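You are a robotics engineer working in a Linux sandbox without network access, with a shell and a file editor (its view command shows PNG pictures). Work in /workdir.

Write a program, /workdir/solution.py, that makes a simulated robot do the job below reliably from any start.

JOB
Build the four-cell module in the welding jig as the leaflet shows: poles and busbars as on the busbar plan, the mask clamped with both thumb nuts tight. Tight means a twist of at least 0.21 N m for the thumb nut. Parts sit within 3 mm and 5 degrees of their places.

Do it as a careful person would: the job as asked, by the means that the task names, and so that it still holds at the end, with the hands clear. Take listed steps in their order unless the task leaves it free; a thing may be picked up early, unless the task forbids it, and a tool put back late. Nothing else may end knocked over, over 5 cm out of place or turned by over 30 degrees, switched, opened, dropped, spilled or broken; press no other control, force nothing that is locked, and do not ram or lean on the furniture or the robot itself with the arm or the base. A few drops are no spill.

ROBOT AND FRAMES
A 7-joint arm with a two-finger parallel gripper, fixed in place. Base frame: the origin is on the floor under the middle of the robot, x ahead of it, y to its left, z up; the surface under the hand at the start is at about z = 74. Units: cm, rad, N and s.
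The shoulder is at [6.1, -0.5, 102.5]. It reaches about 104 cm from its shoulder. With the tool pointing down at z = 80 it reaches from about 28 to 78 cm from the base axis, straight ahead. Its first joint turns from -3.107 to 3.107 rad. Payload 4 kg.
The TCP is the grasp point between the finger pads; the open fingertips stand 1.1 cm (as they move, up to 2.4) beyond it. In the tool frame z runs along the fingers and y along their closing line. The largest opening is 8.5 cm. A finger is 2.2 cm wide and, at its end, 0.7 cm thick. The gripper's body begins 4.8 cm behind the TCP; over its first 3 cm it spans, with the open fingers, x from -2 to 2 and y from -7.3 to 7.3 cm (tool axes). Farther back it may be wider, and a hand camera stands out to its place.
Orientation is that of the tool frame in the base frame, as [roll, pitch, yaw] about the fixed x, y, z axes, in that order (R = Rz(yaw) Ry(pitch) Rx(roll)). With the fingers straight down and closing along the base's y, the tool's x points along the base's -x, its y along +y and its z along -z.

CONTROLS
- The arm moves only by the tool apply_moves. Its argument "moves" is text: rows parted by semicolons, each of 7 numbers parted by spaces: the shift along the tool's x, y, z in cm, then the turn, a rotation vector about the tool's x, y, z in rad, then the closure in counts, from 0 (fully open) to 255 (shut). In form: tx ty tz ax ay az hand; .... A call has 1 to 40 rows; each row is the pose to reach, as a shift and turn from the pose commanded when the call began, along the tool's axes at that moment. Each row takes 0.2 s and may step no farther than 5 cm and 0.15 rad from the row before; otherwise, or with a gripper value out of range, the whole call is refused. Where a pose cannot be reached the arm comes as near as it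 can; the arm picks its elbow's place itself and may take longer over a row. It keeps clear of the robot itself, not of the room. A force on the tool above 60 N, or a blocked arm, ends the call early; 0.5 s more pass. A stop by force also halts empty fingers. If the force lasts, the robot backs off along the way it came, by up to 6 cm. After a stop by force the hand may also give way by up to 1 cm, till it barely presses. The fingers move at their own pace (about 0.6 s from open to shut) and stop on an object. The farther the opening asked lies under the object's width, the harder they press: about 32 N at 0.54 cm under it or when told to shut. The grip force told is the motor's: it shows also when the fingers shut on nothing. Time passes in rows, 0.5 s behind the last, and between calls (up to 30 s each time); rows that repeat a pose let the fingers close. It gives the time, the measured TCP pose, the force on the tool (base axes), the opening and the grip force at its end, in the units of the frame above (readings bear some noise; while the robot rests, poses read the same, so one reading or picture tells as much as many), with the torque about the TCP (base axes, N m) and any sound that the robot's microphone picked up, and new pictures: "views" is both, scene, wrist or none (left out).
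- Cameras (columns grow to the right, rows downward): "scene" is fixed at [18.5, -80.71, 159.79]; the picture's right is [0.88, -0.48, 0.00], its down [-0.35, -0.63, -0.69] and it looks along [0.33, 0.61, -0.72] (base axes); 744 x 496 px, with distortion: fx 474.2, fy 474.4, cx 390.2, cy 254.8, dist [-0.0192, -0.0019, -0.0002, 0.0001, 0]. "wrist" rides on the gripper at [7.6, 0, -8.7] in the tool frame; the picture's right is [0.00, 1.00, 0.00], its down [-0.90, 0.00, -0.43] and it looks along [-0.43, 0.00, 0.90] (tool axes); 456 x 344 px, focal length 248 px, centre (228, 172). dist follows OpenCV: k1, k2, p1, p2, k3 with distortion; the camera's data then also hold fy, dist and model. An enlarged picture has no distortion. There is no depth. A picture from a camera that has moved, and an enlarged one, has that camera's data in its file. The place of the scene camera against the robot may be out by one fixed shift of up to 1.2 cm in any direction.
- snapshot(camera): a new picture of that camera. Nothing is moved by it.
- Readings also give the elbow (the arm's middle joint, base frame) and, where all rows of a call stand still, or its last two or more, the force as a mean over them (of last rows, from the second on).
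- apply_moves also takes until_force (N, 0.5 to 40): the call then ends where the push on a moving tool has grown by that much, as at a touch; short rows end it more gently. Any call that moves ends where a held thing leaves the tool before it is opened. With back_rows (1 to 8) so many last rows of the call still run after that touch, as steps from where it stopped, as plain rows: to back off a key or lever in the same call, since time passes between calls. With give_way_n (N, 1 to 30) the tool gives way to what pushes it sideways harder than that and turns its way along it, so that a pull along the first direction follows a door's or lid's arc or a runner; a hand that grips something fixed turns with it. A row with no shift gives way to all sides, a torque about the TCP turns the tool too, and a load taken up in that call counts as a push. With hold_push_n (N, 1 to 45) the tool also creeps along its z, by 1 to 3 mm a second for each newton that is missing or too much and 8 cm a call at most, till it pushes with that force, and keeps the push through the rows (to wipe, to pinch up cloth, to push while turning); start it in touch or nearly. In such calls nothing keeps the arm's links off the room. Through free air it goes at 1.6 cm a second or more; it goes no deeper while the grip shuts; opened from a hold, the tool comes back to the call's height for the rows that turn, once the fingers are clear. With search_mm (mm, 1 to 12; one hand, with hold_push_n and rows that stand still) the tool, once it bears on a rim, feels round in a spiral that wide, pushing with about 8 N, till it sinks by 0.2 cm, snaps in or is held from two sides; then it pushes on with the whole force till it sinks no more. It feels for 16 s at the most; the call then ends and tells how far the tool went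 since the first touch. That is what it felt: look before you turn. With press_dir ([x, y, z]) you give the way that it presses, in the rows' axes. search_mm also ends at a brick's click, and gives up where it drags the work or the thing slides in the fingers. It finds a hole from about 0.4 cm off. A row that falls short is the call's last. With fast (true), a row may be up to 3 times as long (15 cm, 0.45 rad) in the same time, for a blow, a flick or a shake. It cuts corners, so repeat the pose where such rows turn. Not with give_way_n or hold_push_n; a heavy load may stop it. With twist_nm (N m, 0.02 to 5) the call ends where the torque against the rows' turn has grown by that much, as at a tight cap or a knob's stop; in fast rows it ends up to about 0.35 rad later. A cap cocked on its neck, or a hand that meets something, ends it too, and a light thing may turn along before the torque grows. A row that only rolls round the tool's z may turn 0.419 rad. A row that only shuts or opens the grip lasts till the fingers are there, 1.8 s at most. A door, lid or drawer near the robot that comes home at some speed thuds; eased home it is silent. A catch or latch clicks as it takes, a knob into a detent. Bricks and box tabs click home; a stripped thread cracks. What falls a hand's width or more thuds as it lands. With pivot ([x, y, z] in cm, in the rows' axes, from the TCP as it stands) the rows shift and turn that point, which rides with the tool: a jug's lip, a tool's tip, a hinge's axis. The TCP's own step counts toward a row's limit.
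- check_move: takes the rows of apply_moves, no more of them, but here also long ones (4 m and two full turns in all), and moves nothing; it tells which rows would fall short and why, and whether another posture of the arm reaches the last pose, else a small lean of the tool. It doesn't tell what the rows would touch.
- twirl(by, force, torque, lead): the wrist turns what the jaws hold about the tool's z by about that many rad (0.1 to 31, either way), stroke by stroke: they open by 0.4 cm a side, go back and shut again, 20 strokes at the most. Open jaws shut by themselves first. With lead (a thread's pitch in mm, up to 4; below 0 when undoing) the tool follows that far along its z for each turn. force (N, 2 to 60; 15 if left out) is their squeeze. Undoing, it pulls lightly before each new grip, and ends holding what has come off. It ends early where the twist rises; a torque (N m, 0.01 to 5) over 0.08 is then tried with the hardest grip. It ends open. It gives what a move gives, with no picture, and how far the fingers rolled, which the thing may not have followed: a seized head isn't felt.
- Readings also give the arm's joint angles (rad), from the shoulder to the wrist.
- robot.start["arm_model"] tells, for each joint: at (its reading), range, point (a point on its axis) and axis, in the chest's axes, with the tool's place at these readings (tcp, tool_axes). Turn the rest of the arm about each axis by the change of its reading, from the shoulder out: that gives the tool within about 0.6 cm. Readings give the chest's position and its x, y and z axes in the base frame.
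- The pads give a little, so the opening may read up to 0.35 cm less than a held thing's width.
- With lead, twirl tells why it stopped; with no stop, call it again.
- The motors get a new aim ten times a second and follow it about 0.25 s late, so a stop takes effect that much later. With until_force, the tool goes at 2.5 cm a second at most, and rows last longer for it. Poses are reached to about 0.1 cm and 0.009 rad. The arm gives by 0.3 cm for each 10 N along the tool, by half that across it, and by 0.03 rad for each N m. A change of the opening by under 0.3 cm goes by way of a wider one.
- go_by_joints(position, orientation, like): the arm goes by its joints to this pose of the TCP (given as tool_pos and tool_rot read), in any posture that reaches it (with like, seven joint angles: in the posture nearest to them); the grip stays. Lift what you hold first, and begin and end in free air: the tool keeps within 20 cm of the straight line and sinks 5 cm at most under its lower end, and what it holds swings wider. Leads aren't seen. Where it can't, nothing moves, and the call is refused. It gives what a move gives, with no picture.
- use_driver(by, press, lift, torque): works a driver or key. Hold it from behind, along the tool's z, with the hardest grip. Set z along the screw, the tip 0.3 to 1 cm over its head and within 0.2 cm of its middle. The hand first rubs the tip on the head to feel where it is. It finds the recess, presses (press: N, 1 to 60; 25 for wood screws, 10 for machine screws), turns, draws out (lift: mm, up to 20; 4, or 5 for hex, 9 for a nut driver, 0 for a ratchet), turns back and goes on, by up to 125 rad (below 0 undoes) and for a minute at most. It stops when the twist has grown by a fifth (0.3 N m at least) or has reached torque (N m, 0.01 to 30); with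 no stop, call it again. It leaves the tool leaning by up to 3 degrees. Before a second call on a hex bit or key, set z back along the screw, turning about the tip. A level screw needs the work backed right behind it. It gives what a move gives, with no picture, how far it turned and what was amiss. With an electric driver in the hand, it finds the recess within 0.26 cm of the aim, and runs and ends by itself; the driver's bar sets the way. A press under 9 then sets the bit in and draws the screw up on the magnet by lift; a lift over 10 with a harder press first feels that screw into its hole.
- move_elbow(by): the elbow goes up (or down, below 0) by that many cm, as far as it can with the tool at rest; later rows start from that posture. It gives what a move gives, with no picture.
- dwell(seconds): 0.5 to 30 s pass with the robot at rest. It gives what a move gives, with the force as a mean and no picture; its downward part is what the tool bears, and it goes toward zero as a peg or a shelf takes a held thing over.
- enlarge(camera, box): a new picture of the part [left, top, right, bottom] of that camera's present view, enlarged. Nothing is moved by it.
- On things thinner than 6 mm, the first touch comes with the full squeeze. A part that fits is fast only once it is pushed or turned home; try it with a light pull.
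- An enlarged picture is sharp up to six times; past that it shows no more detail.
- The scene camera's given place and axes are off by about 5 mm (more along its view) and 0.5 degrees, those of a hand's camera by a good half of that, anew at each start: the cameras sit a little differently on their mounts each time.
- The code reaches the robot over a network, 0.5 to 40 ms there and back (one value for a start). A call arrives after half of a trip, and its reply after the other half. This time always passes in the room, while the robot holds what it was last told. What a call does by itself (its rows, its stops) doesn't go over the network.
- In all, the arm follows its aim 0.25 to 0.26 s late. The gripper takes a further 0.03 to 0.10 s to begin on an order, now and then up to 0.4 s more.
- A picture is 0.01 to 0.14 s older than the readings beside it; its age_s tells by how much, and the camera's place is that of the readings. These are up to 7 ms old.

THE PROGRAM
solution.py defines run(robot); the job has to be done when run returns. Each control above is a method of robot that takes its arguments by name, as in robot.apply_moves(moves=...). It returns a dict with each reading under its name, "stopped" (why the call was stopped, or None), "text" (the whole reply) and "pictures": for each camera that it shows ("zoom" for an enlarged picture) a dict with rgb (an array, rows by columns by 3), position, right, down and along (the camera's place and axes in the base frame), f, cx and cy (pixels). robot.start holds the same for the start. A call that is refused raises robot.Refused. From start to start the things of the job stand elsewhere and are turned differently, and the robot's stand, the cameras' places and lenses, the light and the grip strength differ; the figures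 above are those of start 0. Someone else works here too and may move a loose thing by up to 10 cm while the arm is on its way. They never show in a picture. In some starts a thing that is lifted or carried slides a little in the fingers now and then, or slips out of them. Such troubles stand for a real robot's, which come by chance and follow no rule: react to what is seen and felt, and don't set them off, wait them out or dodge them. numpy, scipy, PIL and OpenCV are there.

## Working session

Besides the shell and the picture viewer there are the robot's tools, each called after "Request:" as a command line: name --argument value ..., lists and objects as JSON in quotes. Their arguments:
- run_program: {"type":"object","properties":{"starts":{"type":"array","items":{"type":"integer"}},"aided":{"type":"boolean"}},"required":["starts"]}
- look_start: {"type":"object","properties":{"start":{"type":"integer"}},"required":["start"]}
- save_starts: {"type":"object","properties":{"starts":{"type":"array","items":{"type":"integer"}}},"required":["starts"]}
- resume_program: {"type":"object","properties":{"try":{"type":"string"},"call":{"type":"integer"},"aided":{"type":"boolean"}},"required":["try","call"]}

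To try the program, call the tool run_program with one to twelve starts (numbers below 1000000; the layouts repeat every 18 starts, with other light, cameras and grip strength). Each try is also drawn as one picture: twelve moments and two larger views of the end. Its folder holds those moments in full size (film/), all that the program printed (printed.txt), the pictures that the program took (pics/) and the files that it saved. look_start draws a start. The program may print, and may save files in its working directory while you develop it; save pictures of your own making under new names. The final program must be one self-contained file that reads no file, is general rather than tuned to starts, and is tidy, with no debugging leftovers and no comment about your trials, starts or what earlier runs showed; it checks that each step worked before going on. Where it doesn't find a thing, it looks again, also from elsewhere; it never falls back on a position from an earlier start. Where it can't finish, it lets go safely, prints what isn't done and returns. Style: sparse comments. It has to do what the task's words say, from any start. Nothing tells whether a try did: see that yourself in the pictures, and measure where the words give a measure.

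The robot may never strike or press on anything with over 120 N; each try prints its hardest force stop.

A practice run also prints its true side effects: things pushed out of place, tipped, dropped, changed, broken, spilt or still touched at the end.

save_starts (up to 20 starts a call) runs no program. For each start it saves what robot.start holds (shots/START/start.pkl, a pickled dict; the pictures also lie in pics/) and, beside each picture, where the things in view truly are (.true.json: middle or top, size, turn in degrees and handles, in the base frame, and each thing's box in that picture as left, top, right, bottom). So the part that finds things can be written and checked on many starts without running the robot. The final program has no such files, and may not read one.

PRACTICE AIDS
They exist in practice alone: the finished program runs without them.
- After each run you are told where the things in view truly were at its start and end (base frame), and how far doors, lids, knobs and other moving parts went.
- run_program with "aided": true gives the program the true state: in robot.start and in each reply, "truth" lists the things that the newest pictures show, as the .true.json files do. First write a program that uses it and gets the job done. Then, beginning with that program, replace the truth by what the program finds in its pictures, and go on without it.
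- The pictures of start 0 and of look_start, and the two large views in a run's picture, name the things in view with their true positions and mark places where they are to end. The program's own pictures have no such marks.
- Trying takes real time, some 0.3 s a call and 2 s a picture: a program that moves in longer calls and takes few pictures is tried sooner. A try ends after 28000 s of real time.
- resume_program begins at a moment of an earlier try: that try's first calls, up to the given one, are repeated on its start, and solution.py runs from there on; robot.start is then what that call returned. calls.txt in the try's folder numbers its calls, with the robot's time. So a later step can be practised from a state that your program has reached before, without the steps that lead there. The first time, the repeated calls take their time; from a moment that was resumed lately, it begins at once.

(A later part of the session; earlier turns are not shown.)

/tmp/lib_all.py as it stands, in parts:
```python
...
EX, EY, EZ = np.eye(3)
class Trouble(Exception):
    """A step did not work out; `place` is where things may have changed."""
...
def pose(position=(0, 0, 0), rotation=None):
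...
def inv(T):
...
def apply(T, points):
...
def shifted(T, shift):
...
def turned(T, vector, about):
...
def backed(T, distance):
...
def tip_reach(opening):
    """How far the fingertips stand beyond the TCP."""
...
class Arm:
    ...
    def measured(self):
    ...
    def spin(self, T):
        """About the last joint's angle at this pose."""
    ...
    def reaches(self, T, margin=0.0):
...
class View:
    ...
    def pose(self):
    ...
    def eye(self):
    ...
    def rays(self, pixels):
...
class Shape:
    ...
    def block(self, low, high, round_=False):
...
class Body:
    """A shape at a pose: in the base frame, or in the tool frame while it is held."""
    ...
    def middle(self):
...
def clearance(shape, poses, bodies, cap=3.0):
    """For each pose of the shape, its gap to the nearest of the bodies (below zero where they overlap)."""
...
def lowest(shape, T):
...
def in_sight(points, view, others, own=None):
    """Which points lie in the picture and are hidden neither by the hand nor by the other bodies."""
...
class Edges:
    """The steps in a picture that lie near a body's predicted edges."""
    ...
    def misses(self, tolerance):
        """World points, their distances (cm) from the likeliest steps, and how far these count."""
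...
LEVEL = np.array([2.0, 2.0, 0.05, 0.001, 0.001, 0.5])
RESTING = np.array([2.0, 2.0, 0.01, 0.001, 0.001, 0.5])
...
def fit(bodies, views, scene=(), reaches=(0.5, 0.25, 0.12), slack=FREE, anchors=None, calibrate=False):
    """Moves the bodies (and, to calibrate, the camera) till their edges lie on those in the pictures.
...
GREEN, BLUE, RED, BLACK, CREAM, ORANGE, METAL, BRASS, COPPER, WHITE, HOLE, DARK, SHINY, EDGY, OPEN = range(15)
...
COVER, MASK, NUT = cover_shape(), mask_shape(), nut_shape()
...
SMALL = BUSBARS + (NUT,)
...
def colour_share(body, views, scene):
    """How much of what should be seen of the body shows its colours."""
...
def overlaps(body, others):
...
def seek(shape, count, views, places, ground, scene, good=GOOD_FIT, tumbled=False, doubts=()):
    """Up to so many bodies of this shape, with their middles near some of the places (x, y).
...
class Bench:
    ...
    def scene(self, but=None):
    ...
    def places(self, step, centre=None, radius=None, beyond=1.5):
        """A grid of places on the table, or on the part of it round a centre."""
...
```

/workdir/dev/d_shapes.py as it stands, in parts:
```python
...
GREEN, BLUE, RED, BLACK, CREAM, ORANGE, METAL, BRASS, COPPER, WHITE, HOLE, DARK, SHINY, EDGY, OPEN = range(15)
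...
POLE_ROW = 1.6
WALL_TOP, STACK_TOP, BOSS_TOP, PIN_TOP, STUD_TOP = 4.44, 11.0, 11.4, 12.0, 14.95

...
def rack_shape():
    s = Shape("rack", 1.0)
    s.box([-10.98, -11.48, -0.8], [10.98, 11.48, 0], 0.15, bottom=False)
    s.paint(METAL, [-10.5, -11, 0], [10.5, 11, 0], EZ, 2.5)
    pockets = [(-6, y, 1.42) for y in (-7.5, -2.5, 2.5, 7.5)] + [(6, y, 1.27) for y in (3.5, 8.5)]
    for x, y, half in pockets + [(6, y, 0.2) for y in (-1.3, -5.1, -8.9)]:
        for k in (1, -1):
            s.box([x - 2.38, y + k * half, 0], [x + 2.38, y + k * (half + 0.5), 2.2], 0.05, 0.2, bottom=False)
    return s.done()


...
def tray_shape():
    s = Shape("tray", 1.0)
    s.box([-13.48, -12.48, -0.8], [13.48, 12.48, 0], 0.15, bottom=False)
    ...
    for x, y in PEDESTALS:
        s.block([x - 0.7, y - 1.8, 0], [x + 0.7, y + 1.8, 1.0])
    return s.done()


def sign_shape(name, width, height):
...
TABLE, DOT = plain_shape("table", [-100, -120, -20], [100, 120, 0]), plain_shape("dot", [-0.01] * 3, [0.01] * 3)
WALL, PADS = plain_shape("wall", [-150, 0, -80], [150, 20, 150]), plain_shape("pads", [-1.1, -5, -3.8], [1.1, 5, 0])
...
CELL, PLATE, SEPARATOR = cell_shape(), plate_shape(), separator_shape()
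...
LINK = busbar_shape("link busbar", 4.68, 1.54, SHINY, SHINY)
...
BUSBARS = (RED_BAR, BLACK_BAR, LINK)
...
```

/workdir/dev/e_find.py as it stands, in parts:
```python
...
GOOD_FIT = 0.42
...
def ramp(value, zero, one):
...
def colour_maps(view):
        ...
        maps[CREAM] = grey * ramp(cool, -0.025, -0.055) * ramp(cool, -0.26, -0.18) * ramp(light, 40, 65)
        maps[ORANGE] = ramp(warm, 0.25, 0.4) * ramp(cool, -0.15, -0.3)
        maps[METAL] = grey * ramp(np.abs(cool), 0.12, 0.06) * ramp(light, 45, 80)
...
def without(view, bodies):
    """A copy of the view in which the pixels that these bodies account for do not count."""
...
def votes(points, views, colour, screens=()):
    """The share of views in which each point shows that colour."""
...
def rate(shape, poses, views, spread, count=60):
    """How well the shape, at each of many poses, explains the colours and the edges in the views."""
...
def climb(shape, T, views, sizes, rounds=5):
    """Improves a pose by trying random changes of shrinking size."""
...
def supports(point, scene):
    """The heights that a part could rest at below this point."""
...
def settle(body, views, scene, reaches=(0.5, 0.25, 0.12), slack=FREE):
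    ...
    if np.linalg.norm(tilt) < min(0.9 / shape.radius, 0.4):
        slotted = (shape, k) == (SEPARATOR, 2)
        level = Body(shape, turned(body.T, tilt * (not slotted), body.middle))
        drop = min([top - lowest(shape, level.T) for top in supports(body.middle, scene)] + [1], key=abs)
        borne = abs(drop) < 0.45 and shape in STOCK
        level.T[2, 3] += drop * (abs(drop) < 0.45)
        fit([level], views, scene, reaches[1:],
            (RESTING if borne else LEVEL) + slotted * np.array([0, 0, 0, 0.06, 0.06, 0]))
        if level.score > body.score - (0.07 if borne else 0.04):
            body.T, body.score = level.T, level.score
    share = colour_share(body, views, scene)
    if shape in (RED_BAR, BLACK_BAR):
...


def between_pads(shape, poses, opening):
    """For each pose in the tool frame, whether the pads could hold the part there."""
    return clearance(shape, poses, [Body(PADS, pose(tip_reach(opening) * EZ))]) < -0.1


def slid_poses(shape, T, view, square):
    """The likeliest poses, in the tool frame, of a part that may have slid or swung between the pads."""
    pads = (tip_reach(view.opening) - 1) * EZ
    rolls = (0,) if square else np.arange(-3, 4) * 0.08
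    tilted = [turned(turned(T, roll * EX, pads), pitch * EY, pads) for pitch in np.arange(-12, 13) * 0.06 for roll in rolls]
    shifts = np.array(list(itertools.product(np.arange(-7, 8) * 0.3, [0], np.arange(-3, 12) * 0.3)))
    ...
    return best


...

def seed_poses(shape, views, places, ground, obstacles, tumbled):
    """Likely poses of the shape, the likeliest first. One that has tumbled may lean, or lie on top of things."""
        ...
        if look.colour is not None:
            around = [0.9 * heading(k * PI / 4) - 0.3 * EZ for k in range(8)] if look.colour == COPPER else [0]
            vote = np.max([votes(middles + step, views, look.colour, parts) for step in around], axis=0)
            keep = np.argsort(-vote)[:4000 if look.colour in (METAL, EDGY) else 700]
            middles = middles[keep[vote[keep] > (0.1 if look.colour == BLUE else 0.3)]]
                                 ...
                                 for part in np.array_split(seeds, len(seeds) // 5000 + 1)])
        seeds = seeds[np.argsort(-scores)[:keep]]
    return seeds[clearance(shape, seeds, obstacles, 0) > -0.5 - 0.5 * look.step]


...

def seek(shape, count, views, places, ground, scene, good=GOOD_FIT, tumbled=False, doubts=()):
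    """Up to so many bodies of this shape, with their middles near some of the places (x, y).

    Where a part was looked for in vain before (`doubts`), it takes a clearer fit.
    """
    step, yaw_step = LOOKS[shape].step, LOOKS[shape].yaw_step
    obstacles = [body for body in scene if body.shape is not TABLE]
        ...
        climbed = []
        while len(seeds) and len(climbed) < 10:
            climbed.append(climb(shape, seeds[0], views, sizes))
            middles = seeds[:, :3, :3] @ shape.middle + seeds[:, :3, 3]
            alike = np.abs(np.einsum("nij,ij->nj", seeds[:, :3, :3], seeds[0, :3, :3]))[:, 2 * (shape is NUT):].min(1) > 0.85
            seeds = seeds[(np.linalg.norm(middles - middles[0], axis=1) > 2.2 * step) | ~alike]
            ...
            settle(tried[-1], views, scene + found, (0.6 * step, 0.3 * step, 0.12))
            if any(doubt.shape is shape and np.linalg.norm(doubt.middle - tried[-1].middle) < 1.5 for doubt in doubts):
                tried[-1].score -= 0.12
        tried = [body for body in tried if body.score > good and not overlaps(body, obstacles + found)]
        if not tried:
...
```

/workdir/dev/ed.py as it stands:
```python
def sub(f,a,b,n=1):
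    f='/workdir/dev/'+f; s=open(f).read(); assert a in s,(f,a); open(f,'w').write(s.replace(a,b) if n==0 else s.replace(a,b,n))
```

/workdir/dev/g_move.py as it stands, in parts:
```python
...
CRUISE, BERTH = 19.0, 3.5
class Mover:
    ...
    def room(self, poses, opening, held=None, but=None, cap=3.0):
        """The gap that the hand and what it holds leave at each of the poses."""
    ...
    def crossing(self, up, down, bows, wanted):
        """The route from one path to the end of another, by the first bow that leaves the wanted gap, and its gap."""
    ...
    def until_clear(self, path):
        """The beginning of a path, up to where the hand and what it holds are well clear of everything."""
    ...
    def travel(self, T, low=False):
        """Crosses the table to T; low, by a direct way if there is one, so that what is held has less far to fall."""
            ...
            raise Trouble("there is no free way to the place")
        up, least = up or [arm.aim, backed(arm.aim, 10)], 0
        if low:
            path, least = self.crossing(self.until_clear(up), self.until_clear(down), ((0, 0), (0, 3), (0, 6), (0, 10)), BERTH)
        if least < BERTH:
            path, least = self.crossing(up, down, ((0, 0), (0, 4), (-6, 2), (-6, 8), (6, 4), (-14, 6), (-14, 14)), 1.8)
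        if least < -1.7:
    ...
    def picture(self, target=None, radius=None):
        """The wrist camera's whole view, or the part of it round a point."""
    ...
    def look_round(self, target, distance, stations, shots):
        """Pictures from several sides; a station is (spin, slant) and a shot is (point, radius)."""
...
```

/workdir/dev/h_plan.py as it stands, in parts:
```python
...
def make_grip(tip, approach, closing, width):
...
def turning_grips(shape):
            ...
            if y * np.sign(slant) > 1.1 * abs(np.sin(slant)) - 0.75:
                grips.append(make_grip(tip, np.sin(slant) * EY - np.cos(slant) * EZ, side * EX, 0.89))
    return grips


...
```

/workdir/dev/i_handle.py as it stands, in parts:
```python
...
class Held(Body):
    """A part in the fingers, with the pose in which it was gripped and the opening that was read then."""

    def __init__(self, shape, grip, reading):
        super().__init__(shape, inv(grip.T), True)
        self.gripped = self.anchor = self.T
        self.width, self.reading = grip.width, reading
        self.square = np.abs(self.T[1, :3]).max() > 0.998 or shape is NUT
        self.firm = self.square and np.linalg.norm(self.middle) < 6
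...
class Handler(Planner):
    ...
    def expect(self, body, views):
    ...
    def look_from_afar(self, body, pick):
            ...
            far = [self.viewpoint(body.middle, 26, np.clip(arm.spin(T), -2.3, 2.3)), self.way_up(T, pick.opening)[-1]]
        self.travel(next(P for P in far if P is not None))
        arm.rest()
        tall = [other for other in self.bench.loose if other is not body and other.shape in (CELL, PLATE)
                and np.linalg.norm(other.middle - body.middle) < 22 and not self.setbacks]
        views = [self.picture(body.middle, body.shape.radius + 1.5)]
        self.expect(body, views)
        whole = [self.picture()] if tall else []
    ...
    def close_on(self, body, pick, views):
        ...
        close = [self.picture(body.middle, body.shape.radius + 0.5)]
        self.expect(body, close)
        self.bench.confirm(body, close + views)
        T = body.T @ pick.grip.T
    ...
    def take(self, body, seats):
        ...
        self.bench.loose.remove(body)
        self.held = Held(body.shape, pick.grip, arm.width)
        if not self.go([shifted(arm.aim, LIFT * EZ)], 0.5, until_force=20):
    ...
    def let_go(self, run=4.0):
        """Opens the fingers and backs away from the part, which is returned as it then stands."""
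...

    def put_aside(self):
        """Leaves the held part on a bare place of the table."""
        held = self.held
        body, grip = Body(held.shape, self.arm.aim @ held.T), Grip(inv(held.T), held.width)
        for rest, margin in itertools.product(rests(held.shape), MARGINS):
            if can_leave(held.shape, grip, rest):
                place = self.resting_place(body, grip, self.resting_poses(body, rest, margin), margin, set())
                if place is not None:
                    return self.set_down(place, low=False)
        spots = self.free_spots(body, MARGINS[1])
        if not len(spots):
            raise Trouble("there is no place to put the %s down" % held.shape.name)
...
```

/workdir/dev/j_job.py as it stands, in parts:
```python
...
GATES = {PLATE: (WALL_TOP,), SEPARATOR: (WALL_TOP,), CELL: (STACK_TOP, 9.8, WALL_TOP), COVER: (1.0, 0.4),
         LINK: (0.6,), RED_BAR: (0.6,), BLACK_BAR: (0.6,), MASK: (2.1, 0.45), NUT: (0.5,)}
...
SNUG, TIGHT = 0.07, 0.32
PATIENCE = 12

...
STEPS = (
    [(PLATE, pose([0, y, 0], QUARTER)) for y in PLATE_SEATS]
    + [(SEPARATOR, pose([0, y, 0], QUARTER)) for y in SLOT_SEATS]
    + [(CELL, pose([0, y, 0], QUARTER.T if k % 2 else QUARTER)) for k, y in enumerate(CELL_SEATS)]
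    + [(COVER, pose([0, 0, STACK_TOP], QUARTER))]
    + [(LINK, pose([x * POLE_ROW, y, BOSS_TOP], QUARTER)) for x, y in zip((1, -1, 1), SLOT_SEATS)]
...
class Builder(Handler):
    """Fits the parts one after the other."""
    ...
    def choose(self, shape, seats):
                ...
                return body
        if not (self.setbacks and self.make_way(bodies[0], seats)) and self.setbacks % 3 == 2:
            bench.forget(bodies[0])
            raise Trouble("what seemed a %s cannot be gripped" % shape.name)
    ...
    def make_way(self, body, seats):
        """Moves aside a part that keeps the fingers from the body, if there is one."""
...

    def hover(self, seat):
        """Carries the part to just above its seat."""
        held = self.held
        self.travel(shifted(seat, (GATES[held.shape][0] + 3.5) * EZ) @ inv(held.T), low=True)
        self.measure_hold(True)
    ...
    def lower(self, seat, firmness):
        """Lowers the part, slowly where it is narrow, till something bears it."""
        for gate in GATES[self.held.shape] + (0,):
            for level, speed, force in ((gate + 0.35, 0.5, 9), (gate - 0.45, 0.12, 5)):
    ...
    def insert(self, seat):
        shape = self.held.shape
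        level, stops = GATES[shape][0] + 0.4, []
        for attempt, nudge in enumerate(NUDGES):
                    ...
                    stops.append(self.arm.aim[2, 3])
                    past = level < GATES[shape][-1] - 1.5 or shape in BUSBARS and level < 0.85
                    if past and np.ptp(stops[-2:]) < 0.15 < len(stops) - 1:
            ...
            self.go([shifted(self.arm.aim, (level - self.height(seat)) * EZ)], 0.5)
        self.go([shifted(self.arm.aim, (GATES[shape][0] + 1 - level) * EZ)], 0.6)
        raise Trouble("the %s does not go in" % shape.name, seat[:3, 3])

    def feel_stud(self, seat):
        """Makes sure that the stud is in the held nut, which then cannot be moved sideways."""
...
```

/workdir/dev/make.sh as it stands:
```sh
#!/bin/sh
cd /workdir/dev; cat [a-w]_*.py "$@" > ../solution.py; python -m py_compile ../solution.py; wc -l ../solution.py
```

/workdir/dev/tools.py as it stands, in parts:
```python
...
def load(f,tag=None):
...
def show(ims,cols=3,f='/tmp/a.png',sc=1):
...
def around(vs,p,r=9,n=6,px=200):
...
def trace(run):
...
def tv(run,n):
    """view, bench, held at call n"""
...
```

```bash
cd /workdir/dev; cat > /tmp/e1.py <<'E'
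from ed import sub
# --- A: separators
sub('e_find.py','''def between_pads(shape, poses, opening):
    """For each pose in the tool frame, whether the pads could hold the part there."""
    return clearance(shape, poses, [Body(PADS, pose(tip_reach(opening) * EZ))]) < -0.1
''','''def between_pads(shape, poses, opening, bite=0.1):
    """For each pose in the tool frame, whether the pads could hold the part there."""
    return clearance(shape, poses, [Body(PADS, pose(tip_reach(opening) * EZ))]) < -bite


def edge_on(shape, opening):
    """Whether the camera sees no more than the edge of a part that is between fingers so far apart."""
    return shape is SEPARATOR and opening < 1
''')
sub('e_find.py','''swung between the pads."""
    pads =''','''swung between the pads."""
    if edge_on(shape, view.opening):
        return [shifted(T, slide * EZ) for slide in (0.5, 1.0, 1.5, 2.0)]
    pads =''')
sub('e_find.py','''        slotted = (shape, k) == (SEPARATOR, 2)
        level = Body(shape, turned(body.T, tilt * (not slotted), body.middle))
''','''        if (shape, k) == (SEPARATOR, 2):
            # In a slot it may lean, but its lower edge is level.
            tilt = body.T[:3, 0] * (body.T[:3, 0] @ tilt)
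        level = Body(shape, turned(body.T, tilt, body.middle))
''')
sub('e_find.py','''        fit([level], views, scene, reaches[1:],
            (RESTING if borne else LEVEL) + slotted * np.array([0, 0, 0, 0.06, 0.06, 0]))
        if level.score > body.score - (0.07 if borne else 0.04):
            body.T, body.score = level.T, level.score
''','''        fit([level], views, scene, reaches[1:], RESTING if borne else LEVEL)
        if level.score > body.score - (0.07 if borne else 0.04):
            body.T, body.score = level.T, level.score
    sunk = min(supports(body.middle, scene), default=-np.inf) - lowest(shape, body.T)
    if shape is SEPARATOR and sunk > 0:
        body.T = shifted(body.T, sunk * EZ)
''')
sub('e_find.py','''        maps[ORANGE] =''','''        maps[CREAM] = np.maximum(maps[CREAM], 0.7 * grey * ramp(np.abs(cool), 0.12, 0.06) * ramp(light, 160, 190))
        maps[ORANGE] =''')
sub('h_plan.py','''                grips.append(make_grip(tip, np.sin(slant) * EY - np.cos(slant) * EZ, side * EX, 0.89))
    return grips
''','''                grips.append(make_grip(tip, np.sin(slant) * EY - np.cos(slant) * EZ, side * EX, 0.89))
    return [grip for grip in grips if between_pads(shape, inv(grip.T), grip.width, 0.25)[0]]
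''')
sub('i_handle.py','''        self.travel(next(P for P in far if P is not None))
''','''        shot, spin = (body.middle, body.shape.radius + 1.5), arm.spin(T)
        views = []
        if edge_on(body.shape, pick.grip.width):
            views = self.look_round(body.middle, 25, [(spin - np.copysign(1.3, spin), (0, 0))], [shot])
        self.travel(next(P for P in far if P is not None))
''')
sub('i_handle.py','''        views = [self.picture(body.middle, body.shape.radius + 1.5)]
''','''        views.append(self.picture(*shot))
''')
sub('i_handle.py','''        self.expect(body, close)
        self.bench''','''        if not edge_on(body.shape, pick.grip.width):
            self.expect(body, close)
        self.bench''')
sub('i_handle.py','''    """A part in the fingers, with the pose in which it was gripped and the opening that was read then."""

    def __init__(self, shape, grip, reading):
        super().__init__(shape, inv(grip.T), True)
        self.gripped = self.anchor = self.T
        self.width, self.reading = grip.width, reading
''','''    """A part in the fingers, with the pose in which it was gripped, the opening then and the place it came from."""

    def __init__(self, shape, grip, arm):
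        super().__init__(shape, inv(grip.T), True)
        self.gripped = self.anchor = self.T
        self.width, self.reading, self.source = grip.width, arm.width, arm.measured() @ self.T
''')
sub('i_handle.py','Held(body.shape, pick.grip, arm.width)','Held(body.shape, pick.grip, arm)')
sub('j_job.py','''    def hover(self, seat):
        """Carries the part to just above its seat."""
        held = self.held
        self.travel(shifted(seat, (GATES[held.shape][0] + 3.5) * EZ) @ inv(held.T), low=True)''','''    def gates(self, seat):
        in_rack = self.held.shape is SEPARATOR and np.linalg.norm((seat - self.bench.jig.T)[:3, 3]) > 10
        return (RIB_TOP,) if in_rack else GATES[self.held.shape]

    def hover(self, seat):
        """Carries the part to just above its seat."""
        held = self.held
        self.travel(shifted(seat, (self.gates(seat)[0] + 3.5) * EZ) @ inv(held.T), low=True)''')
sub('j_job.py','for gate in GATES[self.held.shape] + (0,):','for gate in self.gates(seat) + (0,):')
sub('j_job.py','''        shape = self.held.shape
        level, stops = GATES[shape][0] + 0.4, []''','''        shape, gates = self.held.shape, self.gates(seat)
        level, stops = gates[0] + 0.4, []''')
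sub('j_job.py','past = level < GATES[shape][-1] - 1.5 or shape in BUSBARS and level < 0.85','past = level < min(gates[-1], 2.9) or shape in BUSBARS and level < 0.85')
sub('j_job.py','(GATES[shape][0] + 1 - level)','(gates[0] + 1 - level)')
sub('j_job.py','''    def feel_stud(self, seat):''','''    def put_aside(self):
        """A separator, which would fall over on the table, goes back into the slot that it came from."""
        slot, self.held.source = self.held.source, None
        if self.held.shape is not SEPARATOR or slot is None or slot[2, 2] < 0.99:
            return super().put_aside()
        self.hover(slot)
        self.insert(slot)
        self.bench.loose.append(self.let_go())
        self.bench.loose[-1].T = slot

    def feel_stud(self, seat):''')
sub('d_shapes.py','WALL_TOP, STACK_TOP, BOSS_TOP, PIN_TOP, STUD_TOP = 4.44,','RIB_TOP, WALL_TOP, STACK_TOP, BOSS_TOP, PIN_TOP, STUD_TOP = 2.2, 4.44,')
sub('d_shapes.py','y + k * (half + 0.5), 2.2]','y + k * (half + 0.5), RIB_TOP]')
# --- D
sub('g_move.py','''        up, least = up or [arm.aim, backed(arm.aim, 10)], 0
        if low:
            path, least = self.crossing(self.until_clear(up), self.until_clear(down), ((0, 0), (0, 3), (0, 6), (0, 10)), BERTH)
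        if least < BERTH:
''','''        up, least, wanted = up or [arm.aim, backed(arm.aim, 10)], 0, BERTH
        if low:
            ends = self.until_clear(up), self.until_clear(down)
            wanted = np.clip(self.room(ends[1][-1][None], arm.width, self.held, cap=9)[0] - 0.3, 2.2, BERTH)
            path, least = self.crossing(*ends, ((0, 0), (0, 3), (0, 6), (0, 10)), wanted)
        if least < wanted:
''')
E
PYTHONPATH=/workdir/dev:$PYTHONPATH python /tmp/e1.py; ./make.sh x_dev.py; cat py.sh; cat /tmp/x_flip.py | head -30; grep -h "Setback" ../runs/02[578]_*/printed.txt | sort | uniq -c | sort -rn
```

```text
2632 ../solution.py
#!/bin/bash
cd /workdir/dev; OMP_NUM_THREADS=1 PYTHONPATH=/workdir/dev:$PYTHONPATH timeout ${T:-550} python3 "$@"

def _run(robot):
    m=Builder(robot); B=m.bench; m.take_stock()
    seats=m.seats(*STEPS[15]); body=[b for b in B.loose if b.shape is MASK][0]
    W=pose(3.2*EZ,INVERTED)
    def first(body, seats):
        T=body.T; body.T=T@W
        try:
            for margin, pick in itertools.product(MARGINS, m.picks(body, END_GRIPS)):
                place = m.place_to_lay(body, pick, margin)
                if place is not None:
                    LOG("first", _p(place)); return pick._replace(squeeze=0.25,grip=Grip(W@pick.grip.T,5.4)), shifted(place@W,-0.8*EZ), False
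        finally:
            body.T=T
    m.set_down(m.take(body, [])[0]); body=B.loose[-1]
    m.plan=first
    m.set_down(m.take(body,seats)[0]); del m.plan
    c=B.loose[-1].middle
    B.loose.pop(); m.look_again(c)
    for i in range(3):
        try:
            m.fetch(MASK,seats); m.measure_hold(True); break
        except Trouble as e:
            print(e); m.recover(e)
    m.withdraw()
     19 Setback: no cell is in sight.
     12 Setback: no thumb nut is in sight.
     11 Setback: the link busbar cannot be gripped where it is.
      9 Setback: no separator is in sight.
      8 Setback: the thumb nut slipped out of the fingers.
      8 Setback: the mask does not go in.
      7 Setback: the cell slipped out of the fingers.
      6 Setback: what seemed a link busbar cannot be gripped.
      6 Setback: the thumb nut is no longer where it was.
      6 Setback: the grip on the separator is 0.0 cm wide.
      5 Setback: the link busbar is no longer where it was.
      5 Setback: the cell is no longer where it was.
      5 Setback: the black end busbar cannot be gripped where it is.
      4 Setback: the separator could not be set upright.
      4 Setback: the link busbar slipped out of the fingers.
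      4 Setback: the grip on the black end busbar is 0.0 cm wide.
      4 Setback: the end plate slipped out of the fingers.
      4 Setback: the cover slipped out of the fingers.
      3 Setback: the thumb nut is not seen on its stud.
      3 Setback: the red end busbar is not down in its seat.
      3 Setback: the grip on the link busbar is 0.0 cm wide.
      3 Setback: the grip on the cell is 3.2 cm wide.
      2 Setback: what seemed a black end busbar cannot be gripped.
      2 Setback: the separator is no longer where it was.
      2 Setback: the separator does not go in.
      2 Setback: the end plate does not go in.
      2 Setback: the black end busbar slipped out of the fingers.
      1 Setback: what seemed a thumb nut cannot be gripped.
      1 Setback: what seemed a separator cannot be gripped.
      1 Setback: what seemed a cell cannot be gripped.
      1 Setback: the thumb nuts keep giving.
      1 Setback: the thumb nut lies otherwise than it seemed.
      1 Setback: the thumb nut cannot be gripped where it is.
      1 Setback: the separator slipped out of the fingers.
      1 Setback: the separator cannot be gripped where it is.
      1 Setback: the red end busbar slipped out of the fingers.
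      1 Setback: the red end busbar is no longer where it was.
      1 Setback: the mask is no longer where it was.
      1 Setback: the grip on the cell is 6.2 cm wide.
      1 Setback: the grip on the black end busbar is 0.9 cm wide.
      1 Setback: the cell lies otherwise than it seemed.
      1 Setback: the cell is not seen in the fingers.
      1 Setback: the black end busbar does not go in.
```

```bash
cd /workdir/dev; cat > /tmp/c_lib.py <<'E'
from tools import *
import time,sys
from multiprocessing import Pool
C=[('020_57',467,(49.9,-46.2)),('025_100',516,(49,-6.5)),('025_75',484,(49.9,-46.2)),('027_111',494,(49.9,-46.2)),('028_129',549,(49.9,-46.2)),('028_124',502,(57.05,-32.1)),('028_124',704,(62.6,-29.2)),('028_120',555,(41.7,-25.2)),
 ('020_57',60,(49.9,-46.2)),('025_75',60,(49.9,-46.2)),('027_111',60,(49.9,-46.2)),('028_129',60,(49.9,-46.2))]
C+=[('028_120',n,None) for n in (583,600,634,651,668,696)]+[('028_124',n,None) for n in (474,578,602,622,650)]+[('028_129',n,None) for n in (481,498)]
def getcase(c):
    run,n,true=c; run=run.replace('_','_start'); t=trace(run)
    if n==60:
        ns=[v['n'] for v in t['views']][19:22]; n=ns[-1]
        vs=[tv(run,k)[0] for k in ns]; B=tv(run,n+1)[1]; whole=[]; close=vs; mid=apply(B.tray.T,[-6.5,0,.7])
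    else:
        ns=[v['n'] for v in t['views'] if v['n']<=n][-8:]
        vs=[tv(run,k)[0] for k in ns]; B=tv(run,n)[1]; whole,close=vs[::2],vs[1::2]
        v=close[-1]; r=v.rays(v.size[None]/2)[0]; mid=v.eye+r*(B.ground+4-v.eye[2])/r[2]
    return B,whole,close,mid,true
E
cat > /tmp/r3.py <<'E'
from c_lib import *
ims=[]
for k in (0,1,2,5,6,7,8):
    B,whole,close,mid,true=getcase(C[k]); print(k,[(b.shape.name,b.middle.round(1)) for b in B.loose if b.shape in BUSBARS])
    ims+=around(close,[*true,B.ground+1.2],4,4,220)
show(ims,8)
E
./py.sh /tmp/r3.py
```

```text
0 [('red end busbar', array([ 43.5, -38.9,  76.4])), ('black end busbar', array([ 43.5, -46.5,  76.3]))]
1 [('red end busbar', array([ 48.5, -29. ,  76.4])), ('black end busbar', array([ 46.2, -35.7,  75.7])), ('link busbar', array([ 47.9, -14. ,  74.6]))]
2 [('red end busbar', array([ 43.5, -39.1,  76.3])), ('black end busbar', array([ 43.5, -46.5,  76.3])), ('link busbar', array([ 50.2, -38.3,  75.6]))]
5 [('red end busbar', array([ 46.8, -25.1,  75.8])), ('black end busbar', array([ 46.5, -31.9,  75.4])), ('link busbar', array([65.5, -6.1, 75.8]))]
6 [('red end busbar', array([ 46.7, -25. ,  75.7])), ('black end busbar', array([ 46.4, -32. ,  75.3]))]
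7 [('red end busbar', array([ 37.1, -23.9,  75.8])), ('black end busbar', array([ 38.5, -31.4,  76.3])), ('link busbar', array([ 43.5, -38.9,  76.3]))]
8 [('red end busbar', array([ 43.5, -38.9,  76.3])), ('black end busbar', array([ 43.5, -46.4,  76.3])), ('link busbar', array([ 48.5, -53.9,  76.3])), ('link busbar', array([ 48.2, -38.6,  76.3]))]
```

View /tmp/a.png

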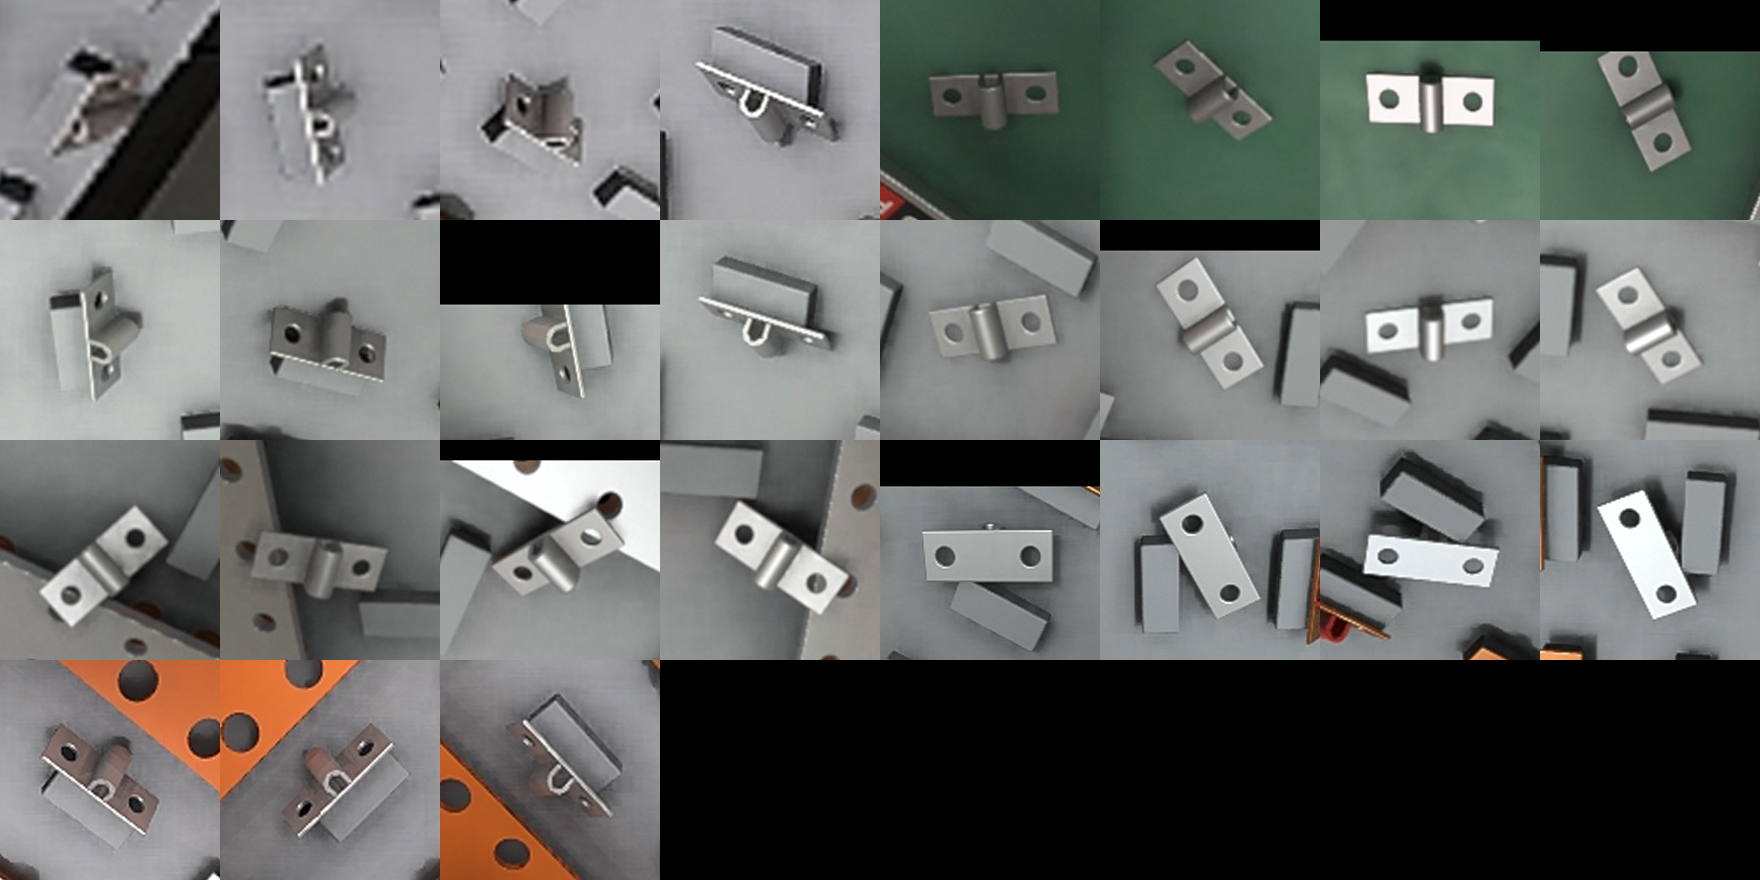

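```bash
cd /workdir/dev; cat > /tmp/e2.py <<'E'
from ed import sub
sub('d_shapes.py','''        s.block([x - 0.7, y - 1.8, 0], [x + 0.7, y + 1.8, 1.0])
''','''        s.block([x - 0.7, y - 1.8, 0], [x + 0.7, y + 1.8, 1.0])
    for y in (5, -5):
        s.block([-0.2, y - 0.8, 0], [4.2, y + 0.8, 1.0])
''')
E
PYTHONPATH=/workdir/dev:$PYTHONPATH python /tmp/e2.py
cat > /tmp/r4.py <<'E'
from c_lib import *
def groups(b,views,scene):
    tot=np.zeros((2,4)); per=[]
    for v in views:
        e=Edges(b,v,scene,0.12)
        if not e.count: continue
        l=e.misses(0.06)[2]; r=b.shape.rows[e.index]
        ring=(np.sum(r[:,6:9]*r[:,9:12],1)<0.5)&(np.abs(np.abs(r[:,0])-1.54)<0.4)&(np.abs(r[:,1])<0.4)
        lng=(np.abs(r[:,3])>0.99)&(r[:,2]<0.2)&~ring; end=(np.abs(r[:,0])>2.3)&~lng
        g=np.where(lng,0,np.where(ring,1,np.where(end,2,3)))
        for k in range(4): tot[0,k]+=(l*e.weight)[g==k].sum(); tot[1,k]+=e.weight[g==k].sum()
    return tot
def case(k):
    B,whole,close,mid,true=getcase(C[k]); out=[]; log=[]
    if true: B.loose=[b for b in B.loose if np.linalg.norm(b.middle[:2]-true)>1]
    old=lib_all.settle
    def st(b,views,scene,*a,**kw):
        old(b,views,scene,*a,**kw)
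        if b.score>0.38 and not overlaps(b,[x for x in scene if x.shape is not TABLE]):
            log.append((b.T.copy(),b.score,groups(b,views,scene),colour_share(b,views,scene),clearance(LINK,b.T,scene)[0],views[0].f<300,bool(true and np.linalg.norm(b.middle[:2]-true)<0.8)))
    lib_all.settle=st
    for tumbled in (False,True):
      for views,rad in ((close,14),(whole,28)):
        if not views: continue
        if true: seek(LINK,1,views,B.places(.5,np.array(true),1.5,4),B.ground,B.scene(),0.4,tumbled)
        else: seek(LINK,1,views,B.places(.5,mid,rad,4),B.ground,B.scene(),0.4,tumbled)
    lib_all.settle=old
    return log
if __name__=='__main__':
    with Pool(2) as p: R=p.map(case,range(len(C)),1)
    pickle.dump(R,open('/tmp/r4.pkl','wb'))
    for k,log in enumerate(R):
        for w in (False,True):
            L=sorted([l for l in log if l[5]==w],key=lambda l:-l[1])[:1]
            for T,s,g,c,cl,_,t in L: print(k,'whole' if w else 'close',t,'%.2f'%s,(g[0]/(g[1]+1e-6)).round(2),g[1].round(),'col %.2f clear %.2f'%(c,cl),T[2,:3].round(1))
E
time ./py.sh /tmp/r4.py
```

```text
0 whole True 0.68 [0.81 0.4  0.62 0.61] [133.  36.  62.  33.] col 0.98 clear -0.02 [0.  0.8 0.5]
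1 close True 0.77 [0.78 0.84 0.79 0.79] [137.  52.  52.  26.] col 0.98 clear 0.00 [-0. -0.  1.]
1 whole True 0.80 [0.88 0.65 0.82 0.79] [140.  52.  54.  26.] col 0.98 clear 0.00 [-0. -0.  1.]
2 close True 0.74 [0.8  0.67 0.72 0.65] [135.  40.  63.  22.] col 0.99 clear -0.10 [0.  0.8 0.6]
2 whole True 0.59 [0.75 0.37 0.44 0.5 ] [136.  41.  67.  22.] col 0.99 clear -0.09 [-0.   0.9  0.5]
3 close True 0.70 [0.79 0.57 0.69 0.65] [96. 29. 28. 16.] col 0.97 clear -0.33 [-0.   0.9  0.5]
3 whole True 0.73 [0.79 0.76 0.68 0.62] [99. 29. 41. 17.] col 0.98 clear -0.40 [-0.   1.   0.3]
4 close True 0.75 [0.82 0.66 0.78 0.71] [155.  52.  58.  20.] col 0.99 clear -0.07 [-0.   0.8  0.6]
4 whole True 0.58 [0.59 0.62 0.55 0.35] [99. 48. 41. 24.] col 0.99 clear -0.39 [-0.   0.9  0.4]
5 close True 0.75 [0.82 0.75 0.72 0.52] [119.  51.  54.  21.] col 0.98 clear -0.18 [0.  0.1 1. ]
5 whole True 0.67 [0.7  0.75 0.65 0.5 ] [157.  50.  66.  25.] col 0.99 clear -0.00 [ 0. -0.  1.]
6 close True 0.78 [0.83 0.69 0.81 0.78] [137.  52.  56.  19.] col 0.98 clear -0.04 [-0.4 -0.2  0.9]
6 whole True 0.73 [0.84 0.45 0.81 0.7 ] [137.  52.  62.  19.] col 0.99 clear -0.07 [-0.4 -0.2  0.9]
7 close True 0.55 [0.71 0.34 0.48 0.21] [143.  51.  55.  16.] col 0.99 clear -0.24 [-0.1  0.6  0.8]
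7 whole True 0.73 [0.84 0.61 0.73 0.15] [156.  51.  59.  11.] col 0.98 clear -0.05 [ 0. -0. -1.]
8 close True 0.57 [0.75 0.63 0.71 0.72] [118.  38.  43.  14.] col 0.64 clear -0.03 [0.  0.8 0.6]
9 close True 0.45 [0.64 0.23 0.25 0.37] [103.  28.  34.  14.] col 0.92 clear 0.48 [0.  0.9 0.4]
10 close True 0.56 [0.73 0.51 0.76 0.69] [118.  38.  45.  14.] col 0.65 clear -0.08 [0.  0.8 0.6]
12 close False 0.46 [0.57 0.24 0.46 0.2 ] [46.  4. 12.  6.] col 0.92 clear -0.19 [ 0.  1. -0.]
12 whole False 0.48 [0.59 0.53 0.31 0.21] [74. 16. 13. 22.] col 0.97 clear -0.28 [0.2 0.6 0.7]
13 close False 0.54 [0.53 0.29 0.8  0.4 ] [27.  3. 21.  3.] col 0.85 clear -0.46 [0. 1. 0.]
13 whole False 0.54 [0.45 0.35 0.54 0.29] [ 6.  0. 11.  9.] col 0.82 clear -0.22 [-0.1 -1.  -0.1]
14 close False 0.40 [0.42 0.53 0.34 0.43] [63. 24. 27. 25.] col 0.96 clear -0.10 [-0.1  1.   0.2]
14 whole False 0.60 [0.41 0.63 0.42 0.52] [49.  7. 23. 18.] col 0.93 clear 0.10 [0.  1.  0.1]
15 close False 0.63 [0.88 0.84 0.47 0.49] [27.  8. 11. 17.] col 0.88 clear -0.14 [ 0.   1.  -0.1]
15 whole False 0.44 [0.64 0.45 0.22 0.14] [96. 32. 38. 30.] col 0.98 clear 0.85 [-0.   0.6  0.8]
16 close False 0.53 [0.44 0.29 0.8  0.91] [29.  3. 19.  2.] col 0.86 clear -0.39 [0. 1. 0.]
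17 close False 0.43 [0.55 0.28 0.5  0.1 ] [58. 13. 30. 14.] col 0.92 clear -0.23 [-0.5 -0.3  0.8]
17 whole False 0.49 [0.66 0.39 0.19 0.34] [87. 28. 32. 16.] col 0.98 clear 0.19 [0.3 0.6 0.7]
18 close False 0.47 [0.54 0.62 0.6  0.1 ] [49. 15. 23.  8.] col 0.81 clear 0.00 [ 0.  1. -0.]
18 whole False 0.40 [0.52 0.22 0.25 0.07] [106.  35.  37.  24.] col 0.97 clear 0.63 [0.  0.8 0.6]
20 close False 0.56 [0.66 0.53 0.48 0.5 ] [43.  6. 13. 15.] col 0.96 clear -0.32 [-0.   1.   0.2]
20 whole False 0.47 [0.59 0.79 0.75 0.6 ] [14.  5. 10. 15.] col 0.91 clear -0.34 [-0.   1.   0.1]
21 close False 0.46 [0.69 0.37 0.33 0.19] [78. 28. 39. 29.] col 0.95 clear 0.03 [-0.   0.9  0.4]
21 whole False 0.42 [0.58 0.15 0.35 0.14] [93. 17. 41. 24.] col 0.97 clear 0.60 [-0.2  0.8  0.6]
22 close False 0.55 [0.84 0.37 0.4  0.09] [60. 14. 30. 16.] col 0.96 clear -0.39 [0.  0.8 0.5]
22 whole False 0.55 [0.81 0.67 0.57 0.19] [49. 20. 27. 22.] col 0.89 clear -0.18 [0.1 1.  0.2]
23 whole False 0.59 [0.82 0.45 0.49 0.29] [49. 12. 21. 15.] col 0.91 clear -0.40 [0.  0.9 0.5]
24 whole False 0.59 [0.8  0.17 0.67 0.19] [25.  2. 11.  6.] col 0.92 clear -0.13 [-0.1  0.8  0.6]
real	2m23.624s
user	4m24.639s
sys	0m3.759s
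```

```bash
cd /workdir/dev; cat > /tmp/e3.py <<'E'
from ed import sub
sub('e_find.py','''if look.colour == COPPER else [0]
            vote = np.max([votes(middles + step, views, look.colour, parts) for step in around], axis=0)
''','''if shape in BUSBARS else [0]
            vote = [votes(middles + step, views, look.colour, parts) for step in around]
            vote = np.mean(vote, axis=0) if look.colour == EDGY else np.max(vote, axis=0)
''')
E
PYTHONPATH=/workdir/dev:$PYTHONPATH python /tmp/e3.py
cat > /tmp/r5.py <<'E'
from c_lib import *
R=pickle.load(open('/tmp/r4.pkl','rb'))
r=LINK.rows
lng=(np.abs(r[:,3])>0.99)&(r[:,2]<0.2)&(np.abs(r[:,1])>0.8)
def sub_shape(m):
    s=copy.copy(LINK); s.rows=r[m]; return s
LG,OT=sub_shape(lng),sub_shape(~lng)
def rank(seeds,sc,T):
    seeds=seeds[np.argsort(-sc)]; n=0; tm=apply(T,LINK.middle)
    while len(seeds) and n<99:
        middles = seeds[:, :3, :3] @ LINK.middle + seeds[:, :3, 3]
        if np.linalg.norm(middles[0]-tm)<0.9 and abs(seeds[0,:3,0]@T[:3,0])>0.9 and abs(seeds[0,:3,2]@T[:3,2])>0.8: return n
        alike = np.abs(np.einsum("nij,ij->nj", seeds[:, :3, :3], seeds[0, :3, :3])).min(1) > 0.85
        seeds = seeds[(np.linalg.norm(middles - middles[0], axis=1) > 1.1) | ~alike]; n+=1
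    return 99
def case(k):
    B,whole,close,mid,true=getcase(C[k]); out='%2d'%k
    B.loose=[b for b in B.loose if np.linalg.norm(b.middle[:2]-true)>1]
    T=max(R[k if k<8 else 8],key=lambda l:l[1])[0]
    for tumbled in ((True,) if k==6 else (False,)):
      for views,rad in ((close,14),(whole,28)):
        if not views: continue
        scene=B.scene(); obstacles=scene[1:]
        decoys = [body for body in scene if body.shape in (COVER, MASK) and not tumbled]
        views = [without(view, decoys) for view in views]
        t0=time.time()
        seeds=seed_poses(LINK,views,B.places(.5,mid,rad,4),B.ground,obstacles,tumbled)
        c,e=rate(LINK,seeds,views,0.3,70); a=rate(LG,seeds,views,0.3,40)[1]; b=rate(OT,seeds,views,0.3,94)[1]; b2=rate(OT,seeds,views,0.2,94)[1]
        middles=seeds[:,:3,:3]@LINK.middle+seeds[:,:3,3]
        vis=np.mean([in_sight(middles+0.3*EZ,v,scene) for v in views],0); vv=vis/(vis+0.15)
        out+=' | '+' '.join('%2d'%rank(seeds,s,T) for s in (c*(.15+e),c*(.15+np.sqrt(a*b)),c*(.15+b),c*(.15+np.sqrt(a*b2)),vv*c*(.15+e),vv*c*(.15+np.sqrt(a*b)),vv*c*(.15+b),vv*c**.5*(.15+np.sqrt(a*b))))+' (%d %.0fs)'%(len(seeds),time.time()-t0)
    return out
if __name__=='__main__':
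    with Pool(2) as p:
        for o in p.imap(case,range(12)): print(o,flush=True)
E
time ./py.sh /tmp/r5.py
```

```text
 0 | 99 99 99 99 99 99 99 99 (1686 4s) | 99 99 99 99 99 99 99 99 (1177 9s)
 1 |  0  0  6  0  0  0  3  0 (1414 3s) |  8  3  1  0  2  1  0  4 (1085 8s)
 2 |  0  0  0  0  0  0  0  0 (1171 3s) | 48 33 74 14 16 15 31 56 (1166 9s)
 3 |  0  0  0  0  0  0  0  0 (991 2s) | 24 37 22 29  6  7  8 39 (2014 9s)
 4 |  0  0  0  0  0  0  0  0 (880 2s) | 17 11 57  3  9  6 19 13 (1315 7s)
 5 |  0  1  0  0  0  0  0  1 (1230 3s) | 35 43  3 24 26 33  1 65 (1431 9s)
 6 |  1  0  2  0  1  0  1  1 (1805 3s) | 27 57 39 14  8 25 14 51 (1643 9s)
 7 |  0 17 42  9  0  9 22 28 (1209 3s) | 11 92 75 30  0 38 31 81 (974 9s)
 8 | 71 36 80 17 58 28 74 21 (1278 2s)
 9 | 76 19 99 15 62 18 99 16 (1291 2s)
10 | 82 16 91  8 69 13 82 13 (1229 2s)
11 | 80 21 99 16 69 15 91 19 (1285 2s)
real	0m50.947s
user	1m39.108s
sys	0m0.804s
```

```bash
cd /workdir/dev; cat > /tmp/e4.py <<'E'
from ed import sub
sub('e_find.py','''        seeds = seeds[np.argsort(-scores)[:keep]]
    return seeds[''','''        if shape in SMALL and count > 20:
            scores *= openness(shape, seeds, views, obstacles)
        seeds = seeds[np.argsort(-scores)[:keep]]
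    return seeds[''')
sub('e_find.py','''def seed_poses(''','''def openness(shape, poses, views, bodies):
    """Near zero for poses at which a small part would be hidden in all the views, else near one."""
    middles = poses[:, :3, :3] @ shape.middle + poses[:, :3, 3] + 0.3 * EZ
    share = np.mean([in_sight(middles, view, bodies) for view in views], axis=0) + 0.03
    return share / (share + 0.6 / len(views))


def seed_poses(''')
sub('e_find.py','''def seek(shape, count, views, places, ground, scene, good=GOOD_FIT, tumbled=False, doubts=()):
    """Up to so many bodies of this shape, with their middles near some of the places (x, y).

    Where a part was looked for in vain before (`doubts`), it takes a clearer fit.
    """
''','''def misgiving(body, scene, doubts):
    """What speaks against a fit: that such a part was sought there in vain (`doubts`), or that it is unlikely."""
    cost = 0.12 * any(doubt.shape is body.shape and np.linalg.norm(doubt.middle - body.middle) < 1.5 for doubt in doubts)
    if body.shape in (LINK, SEPARATOR):
        # These are as pale as the fixtures: much of them has to show, and they may neither float nor sink in.
        cost += body.score / (1 + body.evidence / (35 if body.shape is LINK else 15))
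        cost += 0.15 * max(abs(clearance(body.shape, body.T, scene, 1)[0]) - 0.1, 0)
    return cost


def seek(shape, count, views, places, ground, scene, good=GOOD_FIT, tumbled=False, doubts=()):
    """Up to so many bodies of this shape, with their middles near some of the places (x, y)."""
''')
sub('e_find.py','''        while len(seeds) and len(climbed) < 10:
            climbed.append(climb(shape, seeds[0], views, sizes))
''','''        while len(seeds) and len(climbed) < (24 if shape is LINK else 10):
            T, score = climb(shape, seeds[0], views, sizes)
            climbed.append((T, score * (openness(shape, T[None], views, obstacles)[0] if shape in SMALL else 1)))
''')
sub('e_find.py','''            if any(doubt.shape is shape and np.linalg.norm(doubt.middle - tried[-1].middle) < 1.5 for doubt in doubts):
                tried[-1].score -= 0.12
''','''            tried[-1].score -= misgiving(tried[-1], scene + found, doubts)
''')
sub('j_job.py','''        if not (self.setbacks and self.make_way(bodies[0], seats)) and self.setbacks % 3 == 2:
''','''        if bodies[0].score < 0.5 or not (self.setbacks and self.make_way(bodies[0], seats)) and self.setbacks % 3 == 2:
''')
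sub('j_job.py','PATIENCE = 12','PATIENCE = 16')
E
PYTHONPATH=/workdir/dev:$PYTHONPATH python /tmp/e4.py
cat > /tmp/q4.py <<'E'
from c_lib import *
def case(k):
    B,whole,close,mid,true=getcase(C[k]); out='%d %s %d: '%(k,*C[k][:2])
    if true: B.loose=[b for b in B.loose if np.linalg.norm(b.middle[:2]-true)>1]
    for tumbled in (False,True):
      for views,rad in ((close,14),(whole,28)):
        if not views: continue
        t0=time.time()
        f=seek(LINK,1,views,B.places(.5,mid,rad,4),B.ground,B.scene(),0.36,tumbled)
        out+=' | '+' '.join(('TRUE %.2f'%b.score if true and np.linalg.norm(b.middle[:2]-true)<1 else '%s %.2f'%(np.round(b.middle).astype(int),b.score)) for b in f)+' (%.0fs)'%(time.time()-t0)
    return out
if __name__=='__main__':
    sel=[int(k) for k in sys.argv[1:]] or range(len(C))
    with Pool(2) as p:
        for o in p.imap(case,sel): print(o,flush=True)
E
time ./py.sh /tmp/q4.py
```

```text
0 020_57 467:  |  (5s) | [ 49 -16  76] 0.46 (11s) | [ 65 -39  76] 0.51 (6s) | [ 52 -13  80] 0.46 (14s)
1 025_100 516:  | TRUE 0.68 (4s) | TRUE 0.71 (10s) |  (4s) |  (11s)
2 025_75 484:  | TRUE 0.65 (3s) | TRUE 0.44 (11s) | TRUE 0.65 (4s) | TRUE 0.52 (12s)
3 027_111 494:  | TRUE 0.55 (3s) | TRUE 0.50 (10s) | TRUE 0.55 (3s) | TRUE 0.49 (11s)
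4 028_129 549:  | TRUE 0.67 (3s) | TRUE 0.50 (7s) | TRUE 0.66 (3s) | TRUE 0.58 (9s)
5 028_124 502:  | [ 63 -29  76] 0.68 (3s) | [ 85 -33  75] 0.38 (10s) | [ 63 -29  76] 0.69 (4s) | [ 87 -22  75] 0.44 (11s)
6 028_124 704:  | TRUE 0.50 (3s) |  (8s) | TRUE 0.69 (4s) | TRUE 0.64 (9s)
7 028_120 555:  | TRUE 0.67 (4s) | TRUE 0.65 (10s) | TRUE 0.54 (4s) |  (12s)
8 020_57 60:  |  (3s) |  (4s)
9 025_75 60:  |  (3s) |  (4s)
10 027_111 60:  |  (3s) |  (3s)
11 028_129 60:  |  (3s) |  (3s)
12 028_120 583:  |  (4s) | [75  8 77] 0.41 (10s) |  (6s) |  (13s)
13 028_120 600:  |  (4s) |  (10s) |  (6s) |  (13s)
14 028_120 634:  | [56 -8 76] 0.36 (4s) |  (10s) |  (5s) |  (14s)
15 028_120 651:  | [56  4 76] 0.47 (4s) |  (10s) | [ 57 -18  76] 0.38 (5s) |  (14s)
16 028_120 668:  |  (4s) |  (11s) |  (6s) |  (14s)
17 028_120 696:  | [56  6 76] 0.38 (4s) | [75  1 76] 0.38 (11s) |  (6s) |  (13s)
18 028_124 474:  |  (4s) |  (10s) |  (5s) |  (13s)
19 028_124 578:  |  (4s) |  (9s) |  (5s) |  (12s)
20 028_124 602:  |  (4s) |  (10s) |  (5s) |  (14s)
21 028_124 622:  |  (4s) |  (10s) | [ 70 -23  76] 0.38 (5s) |  (13s)
22 028_124 650:  | [84  9 77] 0.43 (3s) | [83  6 76] 0.40 (8s) | [84  6 77] 0.40 (3s) |  (11s)
23 028_129 481:  |  (4s) |  (10s) |  (4s) |  (11s)
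24 028_129 498:  |  (3s) |  (11s) |  (4s) |  (12s)
real	5m43.308s
user	10m47.386s
sys	0m4.962s
```

```bash
cd /workdir/dev; cat > /tmp/e5.py <<'E'
from ed import sub
sub('j_job.py','''        if bodies[0].score < 0.5 or not (self.setbacks and self.make_way(bodies[0], seats)) and self.setbacks % 3 == 2:
''','''        faint = shape in SMALL and bodies[0].score < 0.5
        if faint or not (self.setbacks and self.make_way(bodies[0], seats)) and self.setbacks % 3 == 2:
''')
E
PYTHONPATH=/workdir/dev:$PYTHONPATH python /tmp/e5.py
cat > /tmp/x_sep.py <<'E'

_ins=Builder.insert; _cnt=[0]
def _i(m,seat):
    if m.held.shape is SEPARATOR and m.gates(seat)[0]>3:
        _cnt[0]+=1
        if _cnt[0]==1: raise Trouble("forced put back")
        if _cnt[0]==4: m.held.source=None; raise Trouble("forced flat",seat[:3,3])
    return _ins(m,seat)
Builder.insert=_i
del STEPS[5:]; del STEPS[:2]
def _c(m): m.clamped=True
Builder.clamp=_c
E
./make.sh x_dev.py /tmp/x_sep.py
```

```text
2664 ../solution.py
```

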